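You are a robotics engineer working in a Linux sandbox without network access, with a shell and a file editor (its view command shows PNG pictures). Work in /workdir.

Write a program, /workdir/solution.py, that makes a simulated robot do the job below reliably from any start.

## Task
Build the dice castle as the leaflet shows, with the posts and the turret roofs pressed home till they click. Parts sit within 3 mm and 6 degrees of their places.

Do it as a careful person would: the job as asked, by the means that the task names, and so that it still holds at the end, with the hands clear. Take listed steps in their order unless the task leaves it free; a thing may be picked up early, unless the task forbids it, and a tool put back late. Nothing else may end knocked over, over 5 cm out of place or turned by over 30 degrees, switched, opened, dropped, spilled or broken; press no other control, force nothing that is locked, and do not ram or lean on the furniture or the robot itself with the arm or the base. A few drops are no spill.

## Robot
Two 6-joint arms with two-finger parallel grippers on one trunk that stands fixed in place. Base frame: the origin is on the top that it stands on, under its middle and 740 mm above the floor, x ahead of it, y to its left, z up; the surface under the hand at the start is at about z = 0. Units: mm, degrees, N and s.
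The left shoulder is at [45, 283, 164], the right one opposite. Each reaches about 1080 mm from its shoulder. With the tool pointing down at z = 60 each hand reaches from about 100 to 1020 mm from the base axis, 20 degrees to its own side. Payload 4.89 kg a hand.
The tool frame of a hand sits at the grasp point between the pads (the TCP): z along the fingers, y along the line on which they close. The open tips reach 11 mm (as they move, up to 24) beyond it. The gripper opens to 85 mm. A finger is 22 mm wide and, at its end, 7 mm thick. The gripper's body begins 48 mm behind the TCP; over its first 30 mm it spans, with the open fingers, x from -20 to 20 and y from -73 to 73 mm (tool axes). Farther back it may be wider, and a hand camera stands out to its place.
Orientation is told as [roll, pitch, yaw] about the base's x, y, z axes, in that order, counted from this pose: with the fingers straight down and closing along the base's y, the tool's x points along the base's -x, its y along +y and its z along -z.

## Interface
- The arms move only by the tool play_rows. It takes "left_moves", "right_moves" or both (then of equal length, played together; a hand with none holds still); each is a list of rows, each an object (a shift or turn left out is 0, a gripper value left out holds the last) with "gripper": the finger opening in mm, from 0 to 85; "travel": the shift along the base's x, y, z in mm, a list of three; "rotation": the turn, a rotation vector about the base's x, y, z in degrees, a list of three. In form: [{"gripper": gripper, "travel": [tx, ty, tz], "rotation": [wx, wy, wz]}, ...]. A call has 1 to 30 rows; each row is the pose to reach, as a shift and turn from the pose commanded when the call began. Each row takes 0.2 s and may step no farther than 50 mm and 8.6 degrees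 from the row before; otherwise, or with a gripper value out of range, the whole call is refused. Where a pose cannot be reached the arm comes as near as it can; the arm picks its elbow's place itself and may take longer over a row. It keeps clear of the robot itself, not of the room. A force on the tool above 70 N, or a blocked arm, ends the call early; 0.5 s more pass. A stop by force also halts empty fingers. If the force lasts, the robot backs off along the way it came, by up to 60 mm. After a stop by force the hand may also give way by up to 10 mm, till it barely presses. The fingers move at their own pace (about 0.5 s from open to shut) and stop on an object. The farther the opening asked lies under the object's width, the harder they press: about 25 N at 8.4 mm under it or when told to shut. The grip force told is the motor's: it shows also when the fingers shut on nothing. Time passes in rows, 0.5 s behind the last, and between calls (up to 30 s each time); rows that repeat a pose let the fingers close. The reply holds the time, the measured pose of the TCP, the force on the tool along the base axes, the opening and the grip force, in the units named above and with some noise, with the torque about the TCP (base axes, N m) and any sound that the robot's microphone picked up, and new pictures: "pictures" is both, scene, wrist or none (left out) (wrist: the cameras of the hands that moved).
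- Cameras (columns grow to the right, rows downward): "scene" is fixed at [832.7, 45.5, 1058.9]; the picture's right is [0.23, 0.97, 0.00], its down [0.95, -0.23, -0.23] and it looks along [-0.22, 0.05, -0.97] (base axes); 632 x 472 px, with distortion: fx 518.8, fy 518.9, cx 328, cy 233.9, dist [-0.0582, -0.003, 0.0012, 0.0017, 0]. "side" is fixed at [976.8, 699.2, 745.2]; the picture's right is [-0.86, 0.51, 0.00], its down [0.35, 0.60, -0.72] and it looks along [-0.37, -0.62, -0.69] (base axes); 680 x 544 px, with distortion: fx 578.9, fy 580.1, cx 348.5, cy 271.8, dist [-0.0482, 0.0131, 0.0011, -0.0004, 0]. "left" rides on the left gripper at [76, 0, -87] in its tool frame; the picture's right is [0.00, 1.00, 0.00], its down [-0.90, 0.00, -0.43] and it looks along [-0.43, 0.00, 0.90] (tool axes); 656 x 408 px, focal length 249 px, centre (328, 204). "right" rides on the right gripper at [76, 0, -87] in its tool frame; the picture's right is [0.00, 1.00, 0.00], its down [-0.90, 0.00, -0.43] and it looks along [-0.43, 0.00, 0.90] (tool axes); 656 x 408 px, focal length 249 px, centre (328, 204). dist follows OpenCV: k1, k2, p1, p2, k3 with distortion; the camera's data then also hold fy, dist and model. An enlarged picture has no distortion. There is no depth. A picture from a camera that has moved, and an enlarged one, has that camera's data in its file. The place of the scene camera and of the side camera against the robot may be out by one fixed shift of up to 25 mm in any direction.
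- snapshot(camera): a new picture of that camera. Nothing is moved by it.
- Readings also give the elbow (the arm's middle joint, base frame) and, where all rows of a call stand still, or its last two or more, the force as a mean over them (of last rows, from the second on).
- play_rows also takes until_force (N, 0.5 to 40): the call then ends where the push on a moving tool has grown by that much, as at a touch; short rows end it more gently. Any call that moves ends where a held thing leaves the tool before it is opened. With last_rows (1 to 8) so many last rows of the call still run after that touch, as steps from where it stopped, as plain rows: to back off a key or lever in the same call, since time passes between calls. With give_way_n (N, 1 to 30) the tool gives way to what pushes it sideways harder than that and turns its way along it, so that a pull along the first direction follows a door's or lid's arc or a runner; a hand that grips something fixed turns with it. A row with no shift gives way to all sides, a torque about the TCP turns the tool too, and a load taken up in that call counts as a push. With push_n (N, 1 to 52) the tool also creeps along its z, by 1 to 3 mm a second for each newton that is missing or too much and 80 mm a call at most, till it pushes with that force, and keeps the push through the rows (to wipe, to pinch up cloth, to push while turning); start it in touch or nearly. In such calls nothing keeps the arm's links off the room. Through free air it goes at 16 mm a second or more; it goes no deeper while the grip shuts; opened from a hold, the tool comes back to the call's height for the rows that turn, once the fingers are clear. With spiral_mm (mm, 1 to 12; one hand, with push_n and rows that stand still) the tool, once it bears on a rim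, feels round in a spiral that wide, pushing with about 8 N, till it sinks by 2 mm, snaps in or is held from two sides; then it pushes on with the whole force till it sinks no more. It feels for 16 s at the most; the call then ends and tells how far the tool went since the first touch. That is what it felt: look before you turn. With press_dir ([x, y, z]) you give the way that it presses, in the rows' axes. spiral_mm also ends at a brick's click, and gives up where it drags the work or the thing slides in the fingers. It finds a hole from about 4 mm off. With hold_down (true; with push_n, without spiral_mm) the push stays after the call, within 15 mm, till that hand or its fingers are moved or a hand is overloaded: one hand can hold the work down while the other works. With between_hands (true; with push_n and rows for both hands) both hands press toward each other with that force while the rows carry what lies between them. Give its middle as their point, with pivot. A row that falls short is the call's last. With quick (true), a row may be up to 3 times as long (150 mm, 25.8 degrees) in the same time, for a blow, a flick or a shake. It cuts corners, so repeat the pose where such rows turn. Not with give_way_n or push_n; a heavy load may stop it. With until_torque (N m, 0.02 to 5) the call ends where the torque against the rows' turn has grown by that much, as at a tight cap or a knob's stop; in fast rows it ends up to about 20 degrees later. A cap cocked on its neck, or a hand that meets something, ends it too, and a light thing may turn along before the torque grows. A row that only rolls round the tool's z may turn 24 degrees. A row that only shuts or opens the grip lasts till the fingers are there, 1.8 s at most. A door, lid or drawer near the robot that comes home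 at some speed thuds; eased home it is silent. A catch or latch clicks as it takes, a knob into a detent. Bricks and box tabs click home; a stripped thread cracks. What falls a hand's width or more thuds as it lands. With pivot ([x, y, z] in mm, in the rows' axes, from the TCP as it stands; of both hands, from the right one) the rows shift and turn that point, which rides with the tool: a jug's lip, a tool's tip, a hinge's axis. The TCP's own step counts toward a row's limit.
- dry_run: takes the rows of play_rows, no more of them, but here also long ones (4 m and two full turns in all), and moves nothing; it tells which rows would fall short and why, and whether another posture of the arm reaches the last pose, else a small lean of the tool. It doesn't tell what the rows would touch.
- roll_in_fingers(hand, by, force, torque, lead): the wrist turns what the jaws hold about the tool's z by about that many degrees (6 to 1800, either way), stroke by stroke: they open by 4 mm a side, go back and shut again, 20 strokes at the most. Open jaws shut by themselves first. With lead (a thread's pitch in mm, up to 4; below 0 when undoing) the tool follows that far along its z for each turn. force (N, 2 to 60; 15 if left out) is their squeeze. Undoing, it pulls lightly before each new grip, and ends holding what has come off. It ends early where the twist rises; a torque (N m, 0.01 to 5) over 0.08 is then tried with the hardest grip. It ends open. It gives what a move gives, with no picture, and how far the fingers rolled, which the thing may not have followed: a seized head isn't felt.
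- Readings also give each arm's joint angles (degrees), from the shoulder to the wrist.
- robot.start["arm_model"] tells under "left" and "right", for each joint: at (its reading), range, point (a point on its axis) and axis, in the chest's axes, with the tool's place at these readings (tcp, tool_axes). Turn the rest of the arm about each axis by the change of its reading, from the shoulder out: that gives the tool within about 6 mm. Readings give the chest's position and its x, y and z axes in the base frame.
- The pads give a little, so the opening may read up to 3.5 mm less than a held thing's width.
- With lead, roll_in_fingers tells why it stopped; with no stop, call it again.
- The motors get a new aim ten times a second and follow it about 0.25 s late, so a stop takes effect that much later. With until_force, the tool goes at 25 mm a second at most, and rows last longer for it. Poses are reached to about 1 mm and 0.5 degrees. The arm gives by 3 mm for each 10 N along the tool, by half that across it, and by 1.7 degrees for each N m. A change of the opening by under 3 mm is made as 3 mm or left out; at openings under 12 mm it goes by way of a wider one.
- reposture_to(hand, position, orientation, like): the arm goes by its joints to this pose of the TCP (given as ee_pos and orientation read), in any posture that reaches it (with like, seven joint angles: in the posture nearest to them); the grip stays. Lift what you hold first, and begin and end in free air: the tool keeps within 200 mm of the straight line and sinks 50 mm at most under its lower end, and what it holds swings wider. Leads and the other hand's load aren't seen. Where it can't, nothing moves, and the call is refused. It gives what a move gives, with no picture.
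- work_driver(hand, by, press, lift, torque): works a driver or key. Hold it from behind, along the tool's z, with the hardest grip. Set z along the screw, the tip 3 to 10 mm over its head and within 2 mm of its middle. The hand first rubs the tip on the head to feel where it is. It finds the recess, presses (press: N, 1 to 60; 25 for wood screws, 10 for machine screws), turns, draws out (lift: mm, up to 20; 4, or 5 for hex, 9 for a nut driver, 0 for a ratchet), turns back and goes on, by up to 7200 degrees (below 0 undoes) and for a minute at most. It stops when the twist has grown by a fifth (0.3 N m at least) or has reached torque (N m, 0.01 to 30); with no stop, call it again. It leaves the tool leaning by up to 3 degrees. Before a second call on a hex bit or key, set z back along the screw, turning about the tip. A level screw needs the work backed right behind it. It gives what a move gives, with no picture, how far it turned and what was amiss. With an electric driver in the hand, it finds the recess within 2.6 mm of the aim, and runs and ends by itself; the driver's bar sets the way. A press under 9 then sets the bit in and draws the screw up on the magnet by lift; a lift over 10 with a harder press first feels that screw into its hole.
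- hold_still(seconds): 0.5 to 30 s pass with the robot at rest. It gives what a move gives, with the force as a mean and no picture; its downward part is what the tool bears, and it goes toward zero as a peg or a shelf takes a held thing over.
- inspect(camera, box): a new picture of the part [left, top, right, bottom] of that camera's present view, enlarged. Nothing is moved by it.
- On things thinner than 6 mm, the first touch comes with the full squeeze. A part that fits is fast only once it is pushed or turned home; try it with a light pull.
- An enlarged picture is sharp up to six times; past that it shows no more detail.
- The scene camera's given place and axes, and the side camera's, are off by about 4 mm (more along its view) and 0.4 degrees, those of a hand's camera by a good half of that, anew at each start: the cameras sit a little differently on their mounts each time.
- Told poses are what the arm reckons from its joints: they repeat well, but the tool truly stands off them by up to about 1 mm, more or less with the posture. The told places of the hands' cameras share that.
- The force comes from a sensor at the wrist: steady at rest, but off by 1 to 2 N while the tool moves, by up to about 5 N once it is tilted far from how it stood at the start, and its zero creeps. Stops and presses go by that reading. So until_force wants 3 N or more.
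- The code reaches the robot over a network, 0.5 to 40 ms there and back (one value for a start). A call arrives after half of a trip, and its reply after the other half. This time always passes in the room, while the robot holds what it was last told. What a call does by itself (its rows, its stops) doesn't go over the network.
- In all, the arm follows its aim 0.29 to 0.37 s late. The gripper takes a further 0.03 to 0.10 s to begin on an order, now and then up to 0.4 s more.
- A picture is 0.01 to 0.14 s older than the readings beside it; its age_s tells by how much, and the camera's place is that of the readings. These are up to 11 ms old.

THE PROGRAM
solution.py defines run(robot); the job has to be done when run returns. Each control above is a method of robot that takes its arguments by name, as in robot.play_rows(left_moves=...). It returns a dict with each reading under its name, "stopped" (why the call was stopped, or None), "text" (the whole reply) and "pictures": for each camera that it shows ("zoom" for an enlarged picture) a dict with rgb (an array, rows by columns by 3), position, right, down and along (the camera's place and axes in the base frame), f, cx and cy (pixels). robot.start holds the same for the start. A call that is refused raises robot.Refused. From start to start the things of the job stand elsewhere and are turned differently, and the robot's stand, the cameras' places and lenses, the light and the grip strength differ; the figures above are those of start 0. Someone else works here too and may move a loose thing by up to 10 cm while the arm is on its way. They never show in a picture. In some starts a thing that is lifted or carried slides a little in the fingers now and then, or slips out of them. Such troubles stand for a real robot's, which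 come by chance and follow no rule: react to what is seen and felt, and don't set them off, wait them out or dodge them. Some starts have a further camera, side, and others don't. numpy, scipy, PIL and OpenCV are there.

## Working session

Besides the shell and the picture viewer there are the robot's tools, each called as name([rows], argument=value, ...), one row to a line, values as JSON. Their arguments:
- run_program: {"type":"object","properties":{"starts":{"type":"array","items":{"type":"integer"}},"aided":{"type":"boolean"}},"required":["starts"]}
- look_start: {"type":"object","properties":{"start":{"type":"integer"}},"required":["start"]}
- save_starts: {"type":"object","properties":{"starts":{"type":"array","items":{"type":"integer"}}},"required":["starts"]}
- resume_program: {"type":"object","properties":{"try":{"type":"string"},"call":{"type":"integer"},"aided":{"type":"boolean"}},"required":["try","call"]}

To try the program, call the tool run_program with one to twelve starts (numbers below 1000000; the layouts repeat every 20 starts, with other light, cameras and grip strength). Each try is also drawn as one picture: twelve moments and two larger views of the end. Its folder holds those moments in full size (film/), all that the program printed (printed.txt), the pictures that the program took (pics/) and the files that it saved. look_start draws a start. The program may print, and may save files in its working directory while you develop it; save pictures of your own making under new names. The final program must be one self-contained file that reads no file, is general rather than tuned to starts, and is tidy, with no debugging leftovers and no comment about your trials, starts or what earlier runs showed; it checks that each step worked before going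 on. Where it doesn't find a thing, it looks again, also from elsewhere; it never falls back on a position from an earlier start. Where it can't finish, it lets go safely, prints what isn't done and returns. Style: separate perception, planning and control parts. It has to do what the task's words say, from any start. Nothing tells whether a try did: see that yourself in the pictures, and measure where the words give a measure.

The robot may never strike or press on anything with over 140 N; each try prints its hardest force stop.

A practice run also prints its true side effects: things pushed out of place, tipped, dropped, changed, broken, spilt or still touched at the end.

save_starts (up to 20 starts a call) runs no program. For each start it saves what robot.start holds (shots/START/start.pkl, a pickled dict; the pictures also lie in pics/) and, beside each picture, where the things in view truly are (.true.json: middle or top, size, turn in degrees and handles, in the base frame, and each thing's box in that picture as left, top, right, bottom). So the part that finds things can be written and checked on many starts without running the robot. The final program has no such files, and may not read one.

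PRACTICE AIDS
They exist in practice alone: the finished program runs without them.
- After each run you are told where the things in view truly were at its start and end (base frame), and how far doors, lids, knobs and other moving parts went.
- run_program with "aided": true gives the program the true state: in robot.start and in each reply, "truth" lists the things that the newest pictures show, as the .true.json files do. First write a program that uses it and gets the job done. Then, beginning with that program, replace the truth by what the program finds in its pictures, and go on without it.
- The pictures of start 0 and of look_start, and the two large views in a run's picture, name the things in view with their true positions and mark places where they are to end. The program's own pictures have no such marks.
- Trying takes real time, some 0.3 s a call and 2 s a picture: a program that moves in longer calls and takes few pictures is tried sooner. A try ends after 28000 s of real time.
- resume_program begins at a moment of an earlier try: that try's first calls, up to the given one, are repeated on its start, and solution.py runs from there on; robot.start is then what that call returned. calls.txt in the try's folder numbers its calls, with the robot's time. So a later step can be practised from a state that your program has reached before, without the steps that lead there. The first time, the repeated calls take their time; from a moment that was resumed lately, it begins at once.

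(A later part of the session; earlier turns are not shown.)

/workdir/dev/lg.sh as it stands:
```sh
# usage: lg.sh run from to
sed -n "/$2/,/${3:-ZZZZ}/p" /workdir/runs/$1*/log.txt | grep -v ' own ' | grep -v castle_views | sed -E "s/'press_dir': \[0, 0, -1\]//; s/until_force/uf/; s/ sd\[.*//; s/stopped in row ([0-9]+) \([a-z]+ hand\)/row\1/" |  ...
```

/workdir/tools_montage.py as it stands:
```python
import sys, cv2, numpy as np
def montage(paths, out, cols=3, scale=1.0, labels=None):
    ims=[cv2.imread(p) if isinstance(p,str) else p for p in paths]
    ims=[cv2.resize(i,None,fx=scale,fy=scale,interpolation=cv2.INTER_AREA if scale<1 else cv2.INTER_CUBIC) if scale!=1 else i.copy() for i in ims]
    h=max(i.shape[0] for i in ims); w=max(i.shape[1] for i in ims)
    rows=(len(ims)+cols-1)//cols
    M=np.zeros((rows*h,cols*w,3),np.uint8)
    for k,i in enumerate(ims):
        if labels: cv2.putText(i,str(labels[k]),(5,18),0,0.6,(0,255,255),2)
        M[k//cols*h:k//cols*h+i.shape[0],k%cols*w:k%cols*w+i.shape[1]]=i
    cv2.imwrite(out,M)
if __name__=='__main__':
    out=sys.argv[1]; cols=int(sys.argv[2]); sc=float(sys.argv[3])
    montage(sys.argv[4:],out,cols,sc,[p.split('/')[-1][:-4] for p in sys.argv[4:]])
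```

run_program(starts=[40,44,49,51,53,59], aided=true)

```text
start 40: the program ran to its end; ended at 955 s after 476 calls; force stops 0; side effects: none; picture: runs/023_start40/film.png
truly, at the start (base frame, mm): dice ramp middle [434.0, -144.0, 23.0], turned 9.0 degrees; battlement ring middle [401.0, -250.0, 16.0], turned 13.0 degrees; gate wall middle [501.0, 175.0, 56.0], turned 90.0 degrees; plain wall middle [501.0, 275.0, 56.0], turned 90.0 degrees; window wall middle [530.0, 359.0, 62.0], turned -180.0 degrees; window wall middle [530.0, 419.0, 62.0], turned -180.0 degrees; orange baffle middle [652.0, 442.0, 24.0], turned 105.0 degrees; yellow baffle middle [631.0, 285.0, 58.0], turned 90.0 degrees; banner middle [730.0, 185.0, 44.0], turned 90.0 degrees; banner middle [730.0, 285.0, 44.0], turned 90.0 degrees; corner post middle [500.0, -95.0, 71.0], turned 90.0 degrees; corner post middle [500.0, -160.0, 71.0], turned 90.0 degrees; corner post middle [500.0, -225.0, 71.0], turned 90.0 degrees; corner post middle [500.0, -290.0, 71.0], turned 90.0 degrees; turret roof middle [500.0, 29.0, 14.0], turned 161.0 degrees; turret roof middle [735.0, -108.0, 14.0], turned 115.0 degrees
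truly, at the end (base frame, mm): dice ramp middle [582.0, 35.0, 29.0], turned 90.0 degrees; battlement ring middle [401.0, -250.0, 16.0], turned 13.0 degrees; gate wall middle [502.0, 175.0, 56.0], turned 90.0 degrees; plain wall middle [498.0, 239.0, 60.0], turned 90.0 degrees; window wall middle [529.0, 358.0, 61.0], turned -180.0 degrees; window wall middle [529.0, 417.0, 61.0], turned -180.0 degrees; orange baffle middle [651.0, 442.0, 24.0], turned 105.0 degrees; yellow baffle middle [630.0, 285.0, 58.0], turned 90.0 degrees; banner middle [729.0, 185.0, 44.0], turned 90.0 degrees; banner middle [729.0, 285.0, 44.0], turned 90.0 degrees; corner post middle [546.0, -1.0, 75.0], turned 91.0 degrees; corner post middle [618.0, -1.0, 75.0], turned 91.0 degrees; corner post middle [619.0, 71.0, 75.0], turned 89.0 degrees; corner post middle [547.0, 71.0, 75.0], turned 90.0 degrees; turret roof middle [499.0, 29.0, 14.0], turned 161.0 degrees; turret roof middle [735.0, -108.0, 14.0], turned 115.0 degrees
GAVE UP ["5:plain wall doesn't go in", "5:plain wall doesn't go in", "5:plain wall doesn't go in", '5:plain wall lost', '5:plain wall has slid too far in fingers', '5:plain wall lost', "5:plain wall isn't seen in fingers", "5:plain wall isn't seen in fingers", "5:plain wall isn't seen in fingers", '5:plain wall lost', "5:plain wall isn't seen in fingers", '5:plain wall has slid too far in fingers']

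start 44: the program ran to its end; ended at 1268 s after 571 calls; force stops 0; side effects: none; picture: runs/023_start44/film.png
truly, at the start (base frame, mm): dice ramp middle [746.0, -161.0, 26.0], turned -53.0 degrees; battlement ring middle [394.0, -247.0, 13.0], turned -4.0 degrees; gate wall middle [501.0, 175.0, 56.0], turned 90.0 degrees; plain wall middle [501.0, 275.0, 56.0], turned 90.0 degrees; window wall middle [530.0, 359.0, 62.0], turned -180.0 degrees; window wall middle [530.0, 419.0, 62.0], turned -180.0 degrees; orange baffle middle [620.0, 465.0, 20.0], turned -1.0 degrees; yellow baffle middle [631.0, 285.0, 58.0], turned 90.0 degrees; banner middle [730.0, 185.0, 44.0], turned 90.0 degrees; banner middle [730.0, 285.0, 44.0], turned 90.0 degrees; corner post middle [500.0, -95.0, 71.0], turned 90.0 degrees; corner post middle [500.0, -160.0, 71.0], turned 90.0 degrees; corner post middle [500.0, -225.0, 71.0], turned 90.0 degrees; corner post middle [500.0, -290.0, 71.0], turned 90.0 degrees; turret roof middle [443.0, -134.0, 11.0], turned 114.0 degrees; turret roof middle [492.0, -57.0, 14.0], turned -142.0 degrees
truly, at the end (base frame, mm): dice ramp middle [583.0, 36.0, 29.0], turned 90.0 degrees; battlement ring middle [394.0, -247.0, 13.0], turned -4.0 degrees; gate wall middle [500.0, 123.0, 50.0], turned -90.0 degrees; plain wall middle [547.0, 36.0, 70.0], turned 91.0 degrees; window wall middle [530.0, 358.0, 61.0], turned 180.0 degrees; window wall middle [530.0, 417.0, 61.0], turned 180.0 degrees; orange baffle middle [620.0, 465.0, 20.0], turned -1.0 degrees; yellow baffle middle [631.0, 285.0, 58.0], turned 90.0 degrees; banner middle [730.0, 185.0, 44.0], turned 90.0 degrees; banner middle [730.0, 285.0, 44.0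], turned 90.0 degrees; corner post middle [619.0, 71.0, 75.0], turned 90.0 degrees; corner post middle [547.0, 71.0, 75.0], turned 90.0 degrees; corner post middle [547.0, -1.0, 75.0], turned 90.0 degrees; corner post middle [619.0, -1.0, 75.0], turned 91.0 degrees; turret roof middle [443.0, -134.0, 11.0], turned 114.0 degrees; turret roof middle [492.0, -57.0, 14.0], turned -142.0 degrees
GAVE UP ["6:gate wall doesn't go in", "6:gate wall doesn't go in", "6:gate wall isn't seen in fingers", '6:gate wall lost', '6:gate wall lost', '6:gate wall lost', '6:gate wall lost', '6:gate wall lost', '6:no gate wall is seen', '6:gate wall lost', '6:gate wall lost', '6:gate wall lost']

start 49: the program ran to its end; ended at 1218 s after 536 calls; force stops 0; side effects: none; picture: runs/023_start49/film.png
truly, at the start (base frame, mm): dice ramp middle [583.0, -174.0, 26.0], turned -50.0 degrees; battlement ring middle [588.0, -28.0, 19.0], turned 121.0 degrees; gate wall middle [501.0, 275.0, 56.0], turned 90.0 degrees; plain wall middle [501.0, 375.0, 56.0], turned 90.0 degrees; window wall middle [530.0, 459.0, 62.0], turned -180.0 degrees; window wall middle [530.0, 519.0, 62.0], turned -180.0 degrees; orange baffle middle [651.0, 512.0, 24.0], turned 86.0 degrees; yellow baffle middle [631.0, 385.0, 58.0], turned 90.0 degrees; banner middle [730.0, 285.0, 44.0], turned 90.0 degrees; banner middle [730.0, 385.0, 44.0], turned 90.0 degrees; corner post middle [500.0, 5.0, 71.0], turned 90.0 degrees; corner post middle [500.0, -60.0, 71.0], turned 90.0 degrees; corner post middle [500.0, -125.0, 71.0], turned 90.0 degrees; corner post middle [500.0, -190.0, 71.0], turned 90.0 degrees; turret roof middle [716.0, -51.0, 14.0], turned -24.0 degrees; turret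 roof middle [690.0, -173.0, 14.0], turned -77.0 degrees
truly, at the end (base frame, mm): dice ramp middle [583.0, 134.0, 29.0], turned 90.0 degrees; battlement ring middle [583.0, 135.0, 145.0], turned 90.0 degrees; gate wall middle [619.0, 135.0, 70.0], turned 90.0 degrees; plain wall middle [547.0, 135.0, 70.0], turned 90.0 degrees; window wall middle [583.0, 171.0, 76.0], turned -180.0 degrees; window wall middle [583.0, 99.0, 76.0], turned 180.0 degrees; orange baffle middle [602.0, 135.0, 98.0], turned 90.0 degrees; yellow baffle middle [564.0, 134.0, 109.0], turned 90.0 degrees; banner middle [715.0, 183.0, 58.0], turned 89.0 degrees; banner middle [715.0, 89.0, 58.0], turned 90.0 degrees; corner post middle [547.0, 99.0, 75.0], turned 91.0 degrees; corner post middle [619.0, 171.0, 75.0], turned 90.0 degrees; corner post middle [619.0, 99.0, 75.0], turned 91.0 degrees; corner post middle [547.0, 171.0, 75.0], turned 91.0 degrees; turret roof middle [547.0, 171.0, 167.0], turned -36.0 degrees; turret roof middle [619.0, 99.0, 167.0], turned -48.0 degrees
BUILT clicks 8 []

start 51: the program ran to its end; ended at 1154 s after 510 calls; force stops 0; side effects: none; picture: runs/023_start51/film.png
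truly, at the start (base frame, mm): dice ramp middle [397.0, -250.0, 20.0], turned 152.0 degrees; battlement ring middle [626.0, -164.0, 19.0], turned -149.0 degrees; gate wall middle [501.0, 175.0, 56.0], turned 90.0 degrees; plain wall middle [501.0, 275.0, 56.0], turned 90.0 degrees; window wall middle [530.0, 359.0, 62.0], turned -180.0 degrees; window wall middle [530.0, 419.0, 62.0], turned -180.0 degrees; orange baffle middle [674.0, 414.0, 24.0], turned 92.0 degrees; yellow baffle middle [631.0, 285.0, 58.0], turned 90.0 degrees; banner middle [730.0, 185.0, 44.0], turned 90.0 degrees; banner middle [730.0, 285.0, 44.0], turned 90.0 degrees; corner post middle [500.0, -95.0, 71.0], turned 90.0 degrees; corner post middle [500.0, -160.0, 71.0], turned 90.0 degrees; corner post middle [500.0, -225.0, 71.0], turned 90.0 degrees; corner post middle [500.0, -290.0, 71.0], turned 90.0 degrees; turret roof middle [468.0, -49.0, 14.0], turned 139.0 degrees; turret roof middle [419.0, -126.0, 8.0], turned 21.0 degrees
truly, at the end (base frame, mm): dice ramp middle [583.0, 35.0, 29.0], turned 90.0 degrees; battlement ring middle [626.0, -164.0, 19.0], turned -149.0 degrees; gate wall middle [500.0, 123.0, 50.0], turned -90.0 degrees; plain wall middle [547.0, 36.0, 70.0], turned 90.0 degrees; window wall middle [530.0, 358.0, 62.0], turned 180.0 degrees; window wall middle [530.0, 418.0, 62.0], turned 180.0 degrees; orange baffle middle [674.0, 414.0, 24.0], turned 92.0 degrees; yellow baffle middle [631.0, 285.0, 58.0], turned 90.0 degrees; banner middle [730.0, 185.0, 44.0], turned 90.0 degrees; banner middle [730.0, 285.0, 44.0], turned 90.0 degrees; corner post middle [619.0, -1.0, 75.0], turned 90.0 degrees; corner post middle [547.0, 71.0, 75.0], turned 91.0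 degrees; corner post middle [619.0, 71.0, 75.0], turned 89.0 degrees; corner post middle [547.0, -1.0, 75.0], turned 89.0 degrees; turret roof middle [468.0, -49.0, 14.0], turned 139.0 degrees; turret roof middle [419.0, -126.0, 8.0], turned 21.0 degrees
GAVE UP ["6:gate wall isn't seen in fingers", "6:gate wall isn't seen in fingers", "6:gate wall isn't seen in fingers", '6:gate wall lost', '6:gate wall lost', '6:gate wall lost', '6:gate wall lost', '6:gate wall lost', '6:gate wall lost', '6:no gate wall is seen', '6:gate wall lost', '6:no gate wall is seen']

start 53: the program ran to its end; ended at 1072 s after 410 calls; force stops 0; side effects: none; picture: runs/023_start53/film.png
truly, at the start (base frame, mm): dice ramp middle [408.0, -223.0, 20.0], turned 158.0 degrees; battlement ring middle [603.0, -147.0, 19.0], turned 112.0 degrees; gate wall middle [501.0, 175.0, 56.0], turned 90.0 degrees; plain wall middle [501.0, 275.0, 56.0], turned 90.0 degrees; window wall middle [530.0, 359.0, 62.0], turned -180.0 degrees; window wall middle [530.0, 419.0, 62.0], turned -180.0 degrees; orange baffle middle [739.0, 369.0, 24.0], turned 29.0 degrees; yellow baffle middle [631.0, 285.0, 58.0], turned 90.0 degrees; banner middle [730.0, 185.0, 44.0], turned 90.0 degrees; banner middle [730.0, 285.0, 44.0], turned 90.0 degrees; corner post middle [500.0, -95.0, 71.0], turned 90.0 degrees; corner post middle [500.0, -160.0, 71.0], turned 90.0 degrees; corner post middle [500.0, -225.0, 71.0], turned 90.0 degrees; corner post middle [500.0, -290.0, 71.0], turned 90.0 degrees; turret roof middle [659.0, -251.0, 14.0], turned -157.0 degrees; turret roof middle [506.0, 8.0, 14.0], turned 87.0 degrees
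truly, at the end (base frame, mm): dice ramp middle [583.0, 35.0, 29.0], turned 90.0 degrees; battlement ring middle [603.0, -147.0, 19.0], turned 112.0 degrees; gate wall middle [499.0, 122.0, 50.0], turned -90.0 degrees; plain wall middle [547.0, 35.0, 70.0], turned 90.0 degrees; window wall middle [530.0, 358.0, 62.0], turned -180.0 degrees; window wall middle [530.0, 418.0, 62.0], turned -180.0 degrees; orange baffle middle [739.0, 369.0, 24.0], turned 29.0 degrees; yellow baffle middle [631.0, 285.0, 58.0], turned 90.0 degrees; banner middle [730.0, 185.0, 44.0], turned 90.0 degrees; banner middle [730.0, 285.0, 44.0], turned 90.0 degrees; corner post middle [547.0, 71.0, 75.0], turned 89.0 degrees; corner post middle [547.0, -1.0, 75.0], turned 90.0 degrees; corner post middle [619.0, -1.0, 75.0], turned 90.0 degrees; corner post middle [619.0, 71.0, 75.0], turned 88.0 degrees; turret roof middle [659.0, -251.0, 14.0], turned -157.0 degrees; turret roof middle [506.0, 8.0, 14.0], turned 87.0 degrees
GAVE UP ["6:gate wall isn't seen in fingers", "6:gate wall isn't seen in fingers", "6:gate wall isn't seen in fingers", '6:gate wall lost', '6:gate wall lost', '6:gate wall lost', '6:gate wall lost', '6:gate wall lost', '6:gate wall lost', '6:gate wall lost', '6:gate wall lost', '6:gate wall lost']

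start 59: the program ran to its end; ended at 1129 s after 513 calls; force stops 0; side effects: none; picture: runs/023_start59/film.png
truly, at the start (base frame, mm): dice ramp middle [595.0, -181.0, 26.0], turned 57.0 degrees; battlement ring middle [594.0, -67.0, 19.0], turned 0.0 degrees; gate wall middle [501.0, 275.0, 56.0], turned 90.0 degrees; plain wall middle [501.0, 375.0, 56.0], turned 90.0 degrees; window wall middle [530.0, 459.0, 62.0], turned -180.0 degrees; window wall middle [530.0, 519.0, 62.0], turned -180.0 degrees; orange baffle middle [634.0, 275.0, 46.0], turned 90.0 degrees; yellow baffle middle [631.0, 385.0, 58.0], turned 90.0 degrees; banner middle [730.0, 285.0, 44.0], turned 90.0 degrees; banner middle [730.0, 385.0, 44.0], turned 90.0 degrees; corner post middle [500.0, 5.0, 71.0], turned 90.0 degrees; corner post middle [500.0, -60.0, 71.0], turned 90.0 degrees; corner post middle [500.0, -125.0, 71.0], turned 90.0 degrees; corner post middle [500.0, -190.0, 71.0], turned 90.0 degrees; turret roof middle [671.0, -158.0, 14.0], turned 62.0 degrees; turret roof middle [444.0, -102.0, 8.0], turned 52.0 degrees
truly, at the end (base frame, mm): dice ramp middle [583.0, 135.0, 29.0], turned 90.0 degrees; battlement ring middle [583.0, 135.0, 145.0], turned 0.0 degrees; gate wall middle [619.0, 135.0, 70.0], turned 90.0 degrees; plain wall middle [547.0, 135.0, 70.0], turned 90.0 degrees; window wall middle [583.0, 99.0, 76.0], turned 180.0 degrees; window wall middle [583.0, 171.0, 76.0], turned 180.0 degrees; orange baffle middle [602.0, 135.0, 98.0], turned 90.0 degrees; yellow baffle middle [563.0, 135.0, 109.0], turned 90.0 degrees; banner middle [715.0, 182.0, 58.0], turned 89.0 degrees; banner middle [715.0, 88.0, 58.0], turned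 90.0 degrees; corner post middle [547.0, 99.0, 75.0], turned 91.0 degrees; corner post middle [547.0, 171.0, 75.0], turned 89.0 degrees; corner post middle [619.0, 171.0, 75.0], turned 89.0 degrees; corner post middle [619.0, 99.0, 75.0], turned 91.0 degrees; turret roof middle [619.0, 99.0, 167.0], turned -70.0 degrees; turret roof middle [619.0, 171.0, 167.0], turned 145.0 degrees
BUILT clicks 8 []
```

```bash
cd /workdir; W=200 sh dev/lg.sh 023_start51 "STEP 5" "STATE 6a4" | grep -v "saved search" | head -70
```

```text
[  336] STEP 5 plain wall
[  336]   plan plain wall [499.9 275.2   6. ] rpy[ 0.   0.  -0.3] truth-model [ 2.1 -0.2  0. ] tilt 2 turn None 0.0 r0w3>r0
[  340]    fit39 grasp ? v1 sup0.55 d[-0.3  1.5  0.   0.  -0.   0.2]
[  341]   #179 t359.5 r {'uf': 5} pos[500.1, 276.9, 109.8] F[0.1, 0.1, 0.9] w26.8  
[  351]    fit43 sight_load plain wall v2 sup0.74 d[ 0.2 -2.   0.4 -0.2  0.5  0.1]
[  354]    fit47 sight_load plain wall v2 sup0.74 d[-0.1  0.2 -0.2  0.1  0.   0.1]
[  362]   #189 t384.8 r {'uf': 6} pos[547.0, 37.2, 123.8] F[0.4, 0.7, 2.1] w3.2 row30: TOUCH 
[  366]    fit51 <lambda> plain wall v2 sup0.77 d[ 0.3  0.1  0.3 -0.5  0.4  0.4]
[  366]    truth-model [-0.2  0.6  0. ] tilt 0 turn None clicks 4
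[  366] STATE 6 call 193 t 387.4
[  366] STEP 6 gate wall
[  366]   plan gate wall [499.8 175.6   6. ] rpy[ 0.   0.  -0.6] truth-model [ 2.2 -0.6  0. ] tilt 2 turn None 0.0 r0w3>r0
[  370]    fit52 grasp ? v1 sup0.58 d[-0.3  1.   0.1 -0.  -0.   0.6]
[  371]   #198 t402.0 r {'uf': 5} pos[499.9, 176.9, 109.5] F[0.0, 0.2, 0.4] w28.1  
[  381]    fit56 sight_load gate wall v2 sup0.66 d[-0.4 -3.1  1.4  0.1  0.1  0.2]
[  384]    fit60 sight_load gate wall v2 sup0.48 d[ 0.3 -7.1 -0.1 -1.8 -0.1 -0.5]
[  388]    fit64 sight_load gate wall v2 sup0.40 d[ 0.1  1.7  0.4  2.   0.1 -0.1]
[  388]    fit65 sight_load gate wall v2 sup0.41 d[ 0.1  1.8  0.4  2.2  0.1 -0.1]
[  388] PRINT Setback: the gate wall isn't seen in the fingers
[  388]    at sight_load < line_up < insert < mount < _mount < persist
[  388] STATE 6a1 call 210 t 417.4
[  395]    fit69 sight_load gate wall v2 sup0.42 d[0.1 1.4 0.4 2.  0.1 0. ]
[  395]    fit70 sight_load gate wall v2 sup0.41 d[ 0.2  1.7  0.4  2.3  0.1 -0.2]
[  395] PRINT Setback: the gate wall isn't seen in the fingers
[  395]    at sight_load < insert < mount < _mount < persist
[  395] STATE 6a2 call 214 t 421.9
[  400]    fit74 sight_load gate wall v2 sup0.37 d[ 0.   1.   0.6  2.   0.1 -0. ]
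[  400]    fit75 sight_load gate wall v2 sup0.38 d[ 0.1  1.3  0.7  2.3  0.1 -0.2]
[  400] PRINT Setback: the gate wall isn't seen in the fingers
[  400]    at sight_load < insert < mount < _mount < persist
[  400] STATE 6a3 call 218 t 426.2
[  406]   #221 t437.4 r {'uf': 4} pos[499.5, 185.7, 125.2] F[0.0, 0.4, 1.3] w3.2 row3: TOUCH 
[  417]   search ['gate wall'] 3 views -> []
[  418] PRINT Setback: the gate wall isn't where it was
[  418]    at examine < choose < fetch < mount < _mount < persist
[  418] STATE 6a4 call 230 t 458.3
```

```bash
cd /workdir; W=200 sh dev/lg.sh 023_start40 "STEP 5" "STATE 5a2" | grep -v "saved search" | head -60
```

```text
[  369] STEP 5 plain wall
[  369]   plan plain wall [499.3 275.1   6. ] rpy[0.  0.  0.1] truth-model [ 2.7 -0.1  0. ] tilt 2 turn None 0.0 r0w3>r0
[  374]    fit38 grasp ? v1 sup0.55 d[ 0.7  0.5  0.  -0.   0.  -0.1]
[  375]   #185 t405.4 r {'uf': 5} pos[499.5, 275.9, 110.6] F[0.2, 0.8, 0.0] w27.3  
[  385]    fit42 sight_load plain wall v2 sup0.65 d[-0.  -8.  -0.7  0.2 -0.1 -0.5]
[  389]    fit46 sight_load plain wall v2 sup0.58 d[-0.4 -1.6 -0.2  0.2 -0.1  0.6]
[  392]    fit50 sight_load plain wall v2 sup0.63 d[ 0.  -0.1 -0.2  0.5 -0.   0.1]
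[  393]   #198 t424.2 r {'uf': 6} pos[546.8, 45.4, 244.9] F[0.5, 0.7, 0.8] w3.3 row7: TOUCH 
[  397]    fit54 sight_load plain wall v2 sup0.60 d[-0.  -0.3  0.3 -0.7  0.1 -0. ]
[  399]   #203 t430.0 r {'uf': 6} pos[547.7, 45.8, 244.8] F[0.6, 0.5, 0.5] w3.3 row8: TOUCH 
[  403]    fit58 sight_load plain wall v2 sup0.59 d[-0.1  0.4  0.1  0.3 -0.1 -0. ]
[  405]   #208 t435.7 r {'uf': 6} pos[547.8, 45.0, 244.8] F[0.6, 0.6, 0.3] w3.3 row7: TOUCH 
[  409]    fit62 sight_load plain wall v2 sup0.60 d[-0.1 -0.5 -0.4  0.   0.  -0. ]
[  411]   #213 t441.6 r {'uf': 6} pos[545.5, 45.5, 244.8] F[0.7, 0.9, 0.6] w3.3 row8: TOUCH 
[  416]    fit66 sight_load plain wall v2 sup0.57 d[ 0.1  0.2 -0.2  0.1 -0.   0.1]
[  418]   #218 t447.4 r {'uf': 6} pos[547.3, 46.0, 245.2] F[0.6, 0.6, 0.7] w3.3 row8: TOUCH 
[  422]    fit70 sight_load plain wall v2 sup0.58 d[-0.1  0.2 -0.1 -0.1  0.1  0.1]
[  424]   #223 t453.2 r {'uf': 6} pos[547.4, 44.2, 244.7] F[0.2, 1.0, 0.8] w3.3 row8: TOUCH 
[  424] PRINT Setback: the plain wall doesn't go in
[  424]    at insert < mount < _mount < persist
[  424] STATE 5a1 call 224 t 454.5
[  429]    fit74 sight_load plain wall v2 sup0.58 d[ 0.2  0.4  0.4 -0.2 -0.  -0.2]
[  433]    fit78 sight_load plain wall v2 sup0.62 d[-0.2 -0.6  0.1 -0.1 -0.   0.2]
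[  434]   #232 t463.2 r {'uf': 6} pos[547.8, 44.9, 244.7] F[0.7, 0.5, 0.5] w3.3 row8: TOUCH 
[  439]    fit82 sight_load plain wall v2 sup0.60 d[ 0.   0.4 -0.2  0.2 -0.1 -0.1]
[  441]   #237 t469.1 r {'uf': 6} pos[547.4, 44.2, 245.0] F[0.3, 1.0, 0.4] w3.3 row8: TOUCH 
[  445]    fit86 sight_load plain wall v2 sup0.62 d[ 0.  -0.6  0.1 -0.2  0.1  0. ]
[  447]   #242 t474.9 r {'uf': 6} pos[547.9, 45.1, 244.6] F[0.5, 0.5, 0.8] w3.3 row7: TOUCH 
[  451]    fit90 sight_load plain wall v2 sup0.61 d[-0.   0.2  0.  -0.  -0.  -0.1]
[  453]   #247 t480.5 r {'uf': 6} pos[546.6, 45.5, 244.8] F[0.7, 0.4, 0.7] w3.3 row7: TOUCH 
[  456]    fit94 sight_load plain wall v2 sup0.57 d[-0.1  0.   0.1  0.3  0.  -0.1]
[  458]   #252 t486.2 r {'uf': 6} pos[546.8, 46.4, 244.8] F[0.6, 0.3, 0.5] w3.3 row7: TOUCH 
[  465]    fit98 sight_load plain wall v2 sup0.60 d[ 0.1 -0.1 -0.2 -0.2  0.   0.1]
[  467]   #257 t492.0 r {'uf': 6} pos[547.6, 43.7, 244.8] F[0.4, 0.8, 0.3] w3.3 row7: TOUCH 
[  468] PRINT Setback: the plain wall doesn't go in
[  468]    at insert < mount < _mount < persist
[  468] STATE 5a2 call 258 t 493.3
```

```bash
cd /workdir/runs; python3 ../tools_montage.py /tmp/m.png 1 1.0 023_start51/fit056.jpg 023_start51/fit060.jpg 023_start40/fit042.jpg 023_start40/fit050.jpg
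```

```text
(no output)
```

View /tmp/m.png

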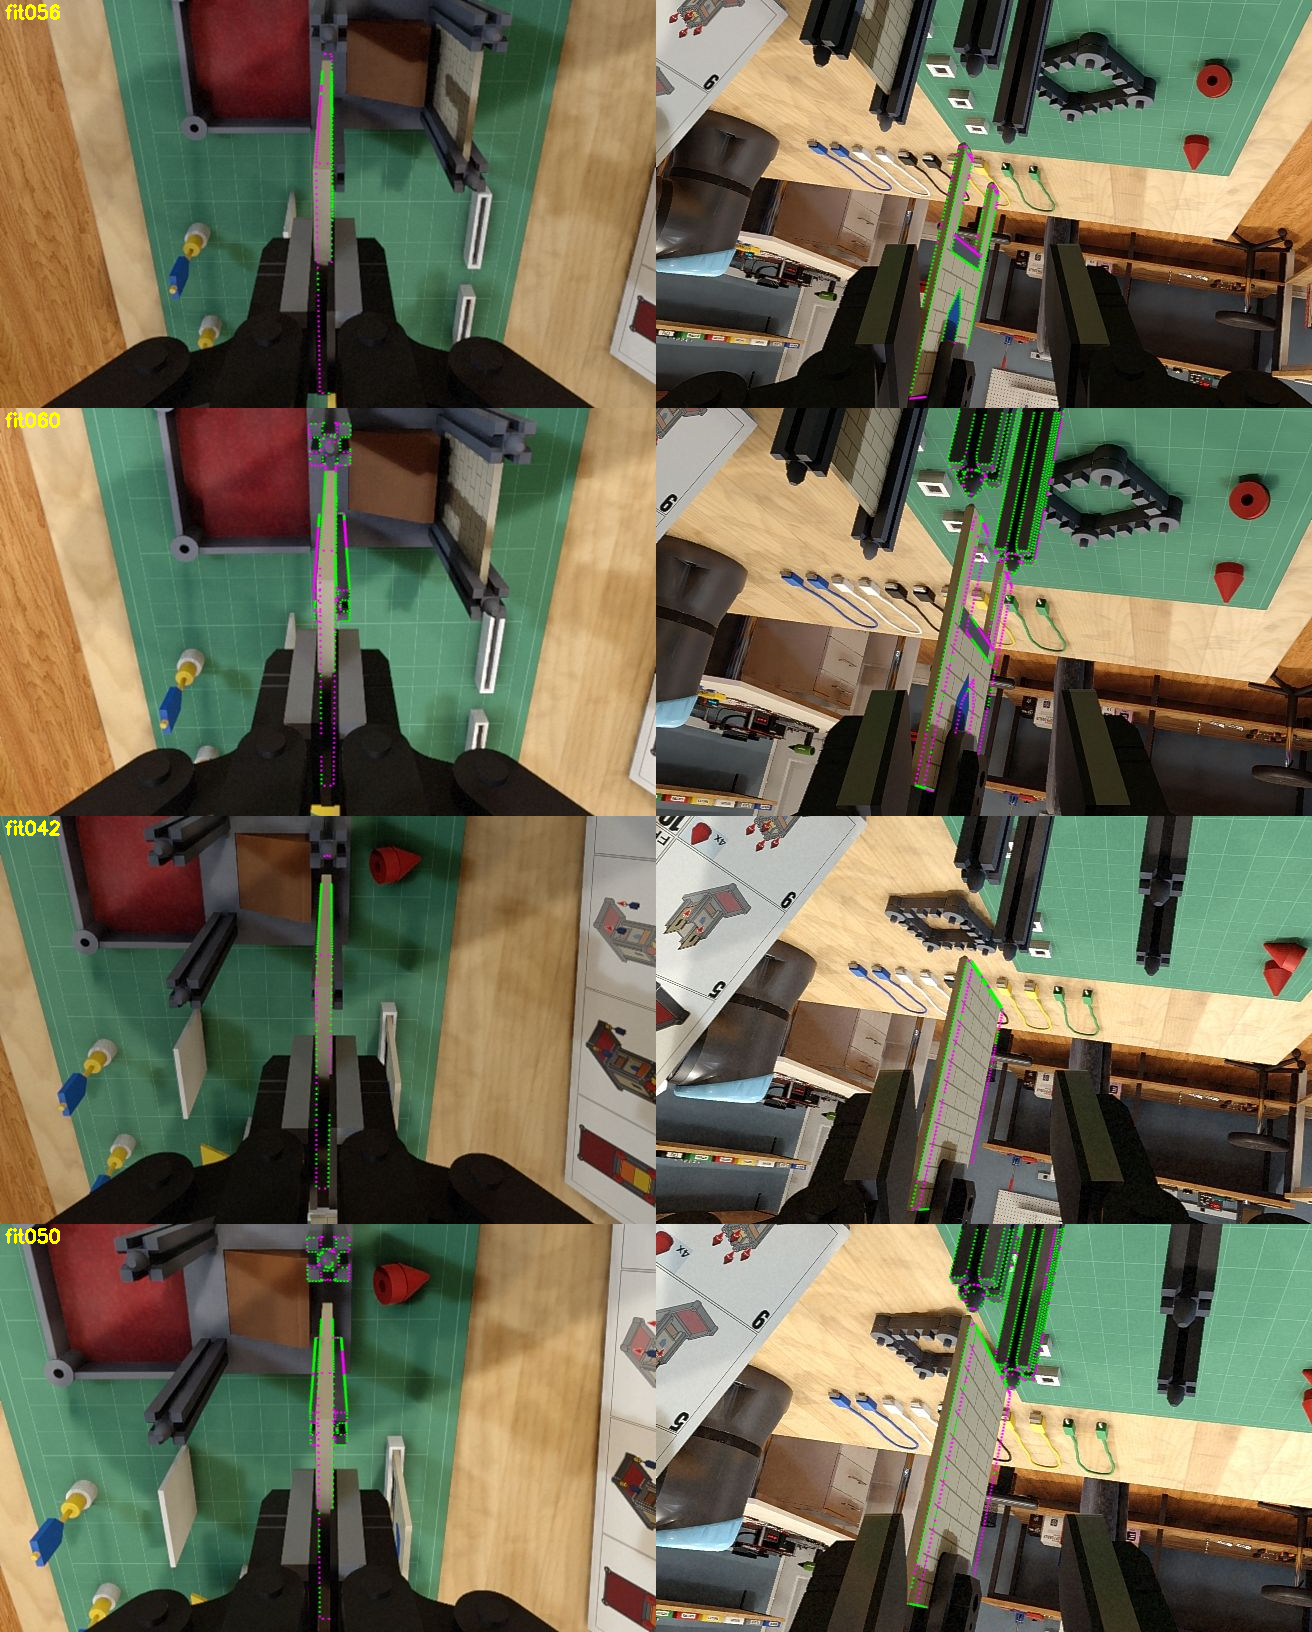

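```bash
cd /workdir/runs; ls 023_start51/pics | tail -5; ls 023_start51/pics | wc -l; grep -n "search\|#2[2-4]" 023_start51/log.txt | tail -32 | head -12 | cut -c1-200; python3 ../tools_montage.py /tmp/m.png 2 1.0 $(ls 023_start51/pics/*.png | tail -4) $(ls 023_start40/pics/*.png | tail -2)
```

```text
554_zoom.png
556_zoom.json
556_zoom.png
558_zoom.json
558_zoom.png
374
187:[  579]   search ['gate wall'] 2 views -> []
188:[  579]    saved search 84
192:[  594]   search ['gate wall'] 3 views -> [('[283.3 -71.3   0.5] rpy[  69.8   88.6 -106.7]', 'truth-model [266.6 197.3  49. ] tilt 106 turn None')]
193:[  594]    saved search 85
194:[  604]   search ['gate wall'] 2 views -> [('[210.8  -6.4   4. ] rpy[108.2  86.   21.9]', 'truth-model [285.9 179.3  47.1] tilt 106 turn None')]
195:[  604]    saved search 86
204:[  630]   search ['gate wall'] 2 views -> []
205:[  630]    saved search 87
206:[  657]   search ['gate wall'] 8 views -> [('[338.1   0.6   2.5] rpy[-95.3  89.2 177.8]', 'truth-model [159.3 172.3  47.5] tilt 106 turn None')]
207:[  657]    saved search 88
209:[  671]   search ['gate wall'] 2 views -> [('[374.4 -56.6   2. ] rpy[-88.9  82.   56.3]', 'truth-model [166.6 151.   47.8] tilt 106 turn None')]
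210:[  671]    saved search 89
```

View /tmp/m.png

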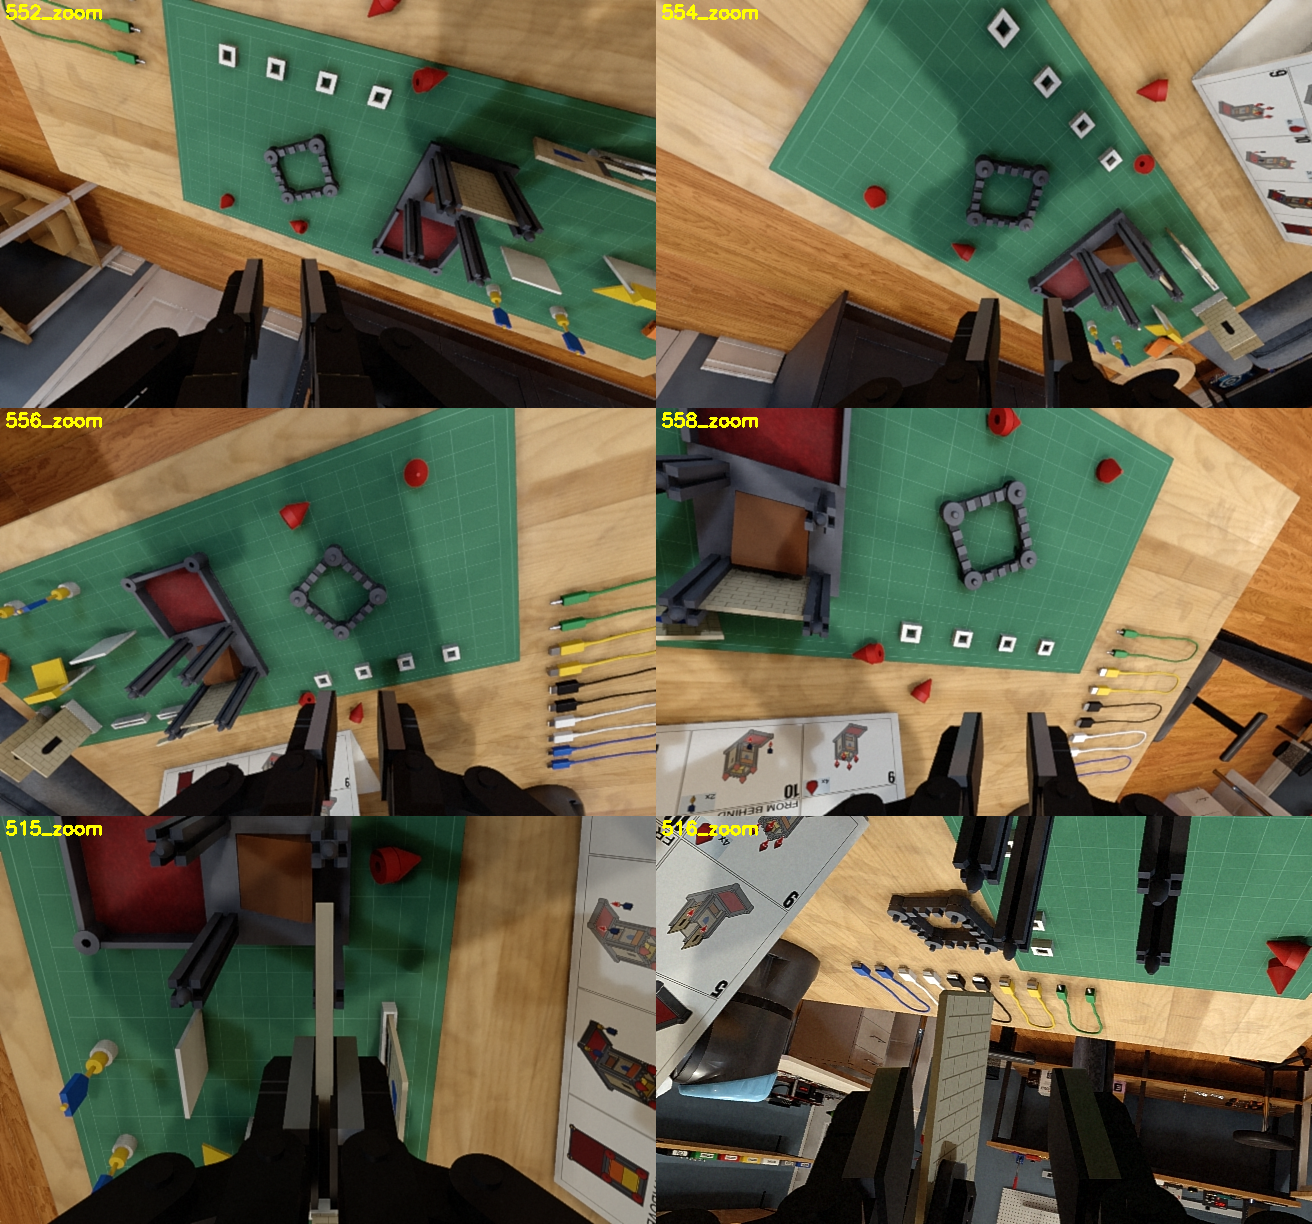

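```bash
cd /workdir; cat /tmp/p1.py; ls runs/*/state_0.pkl runs/*/survey2.pkl | tr '\n' ' '
```

```text
import os; os.environ['OPENBLAS_NUM_THREADS']='1'
exec(open('/tmp/k.py').read())
for f in sys.argv[1:]:
    B=offline(f); sc=B.scene; out=[]; t=time.time()
    for th in sc.loose: th.examined=True
    for step in STEPS:
        t0=time.time()
        try: th,p=B.fetcher.choose(step)
        except NoWay: th,p=[x for x in sc.loose if x.kind is step.kind][0],None
        (not p or p.cost>1.5) and out.append(step.kind.name[:3]+' '+tell(p)+(f' ({time.time()-t0:.0f}s)' if time.time()-t0>4 else ''))
        sc.loose.remove(th); sc.castle.append(Thing(step.kind,sc.seat(step)))
    print(f.split('start')[1],'%.0fs'%(time.time()-t),'|'.join(out),flush=True)
runs/008_start0/survey2.pkl runs/008_start11/survey2.pkl runs/008_start13/survey2.pkl runs/008_start5/survey2.pkl runs/009_start16/survey2.pkl runs/009_start19/survey2.pkl runs/009_start2/survey2.pkl runs/009_start31/survey2.pkl runs/009_start4/survey2.pkl runs/009_start6/survey2.pkl runs/009_start7/survey2.pkl runs/009_start9/survey2.pkl runs/010_start5/state_0.pkl runs/010_start7/state_0.pkl runs/012_start3/state_0.pkl runs/012_start5/state_0.pkl runs/012_start7/state_0.pkl runs/012_start8/state_0.pkl runs/020_start0/state_0.pkl runs/020_start2/state_0.pkl runs/022_start22/state_0.pkl runs/022_start23/state_0.pkl runs/022_start26/state_0.pkl runs/022_start27/state_0.pkl runs/023_start40/state_0.pkl runs/023_start44/state_0.pkl runs/023_start49/state_0.pkl runs/023_start51/state_0.pkl runs/023_start53/state_0.pkl runs/023_start59/state_0.pkl 
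```

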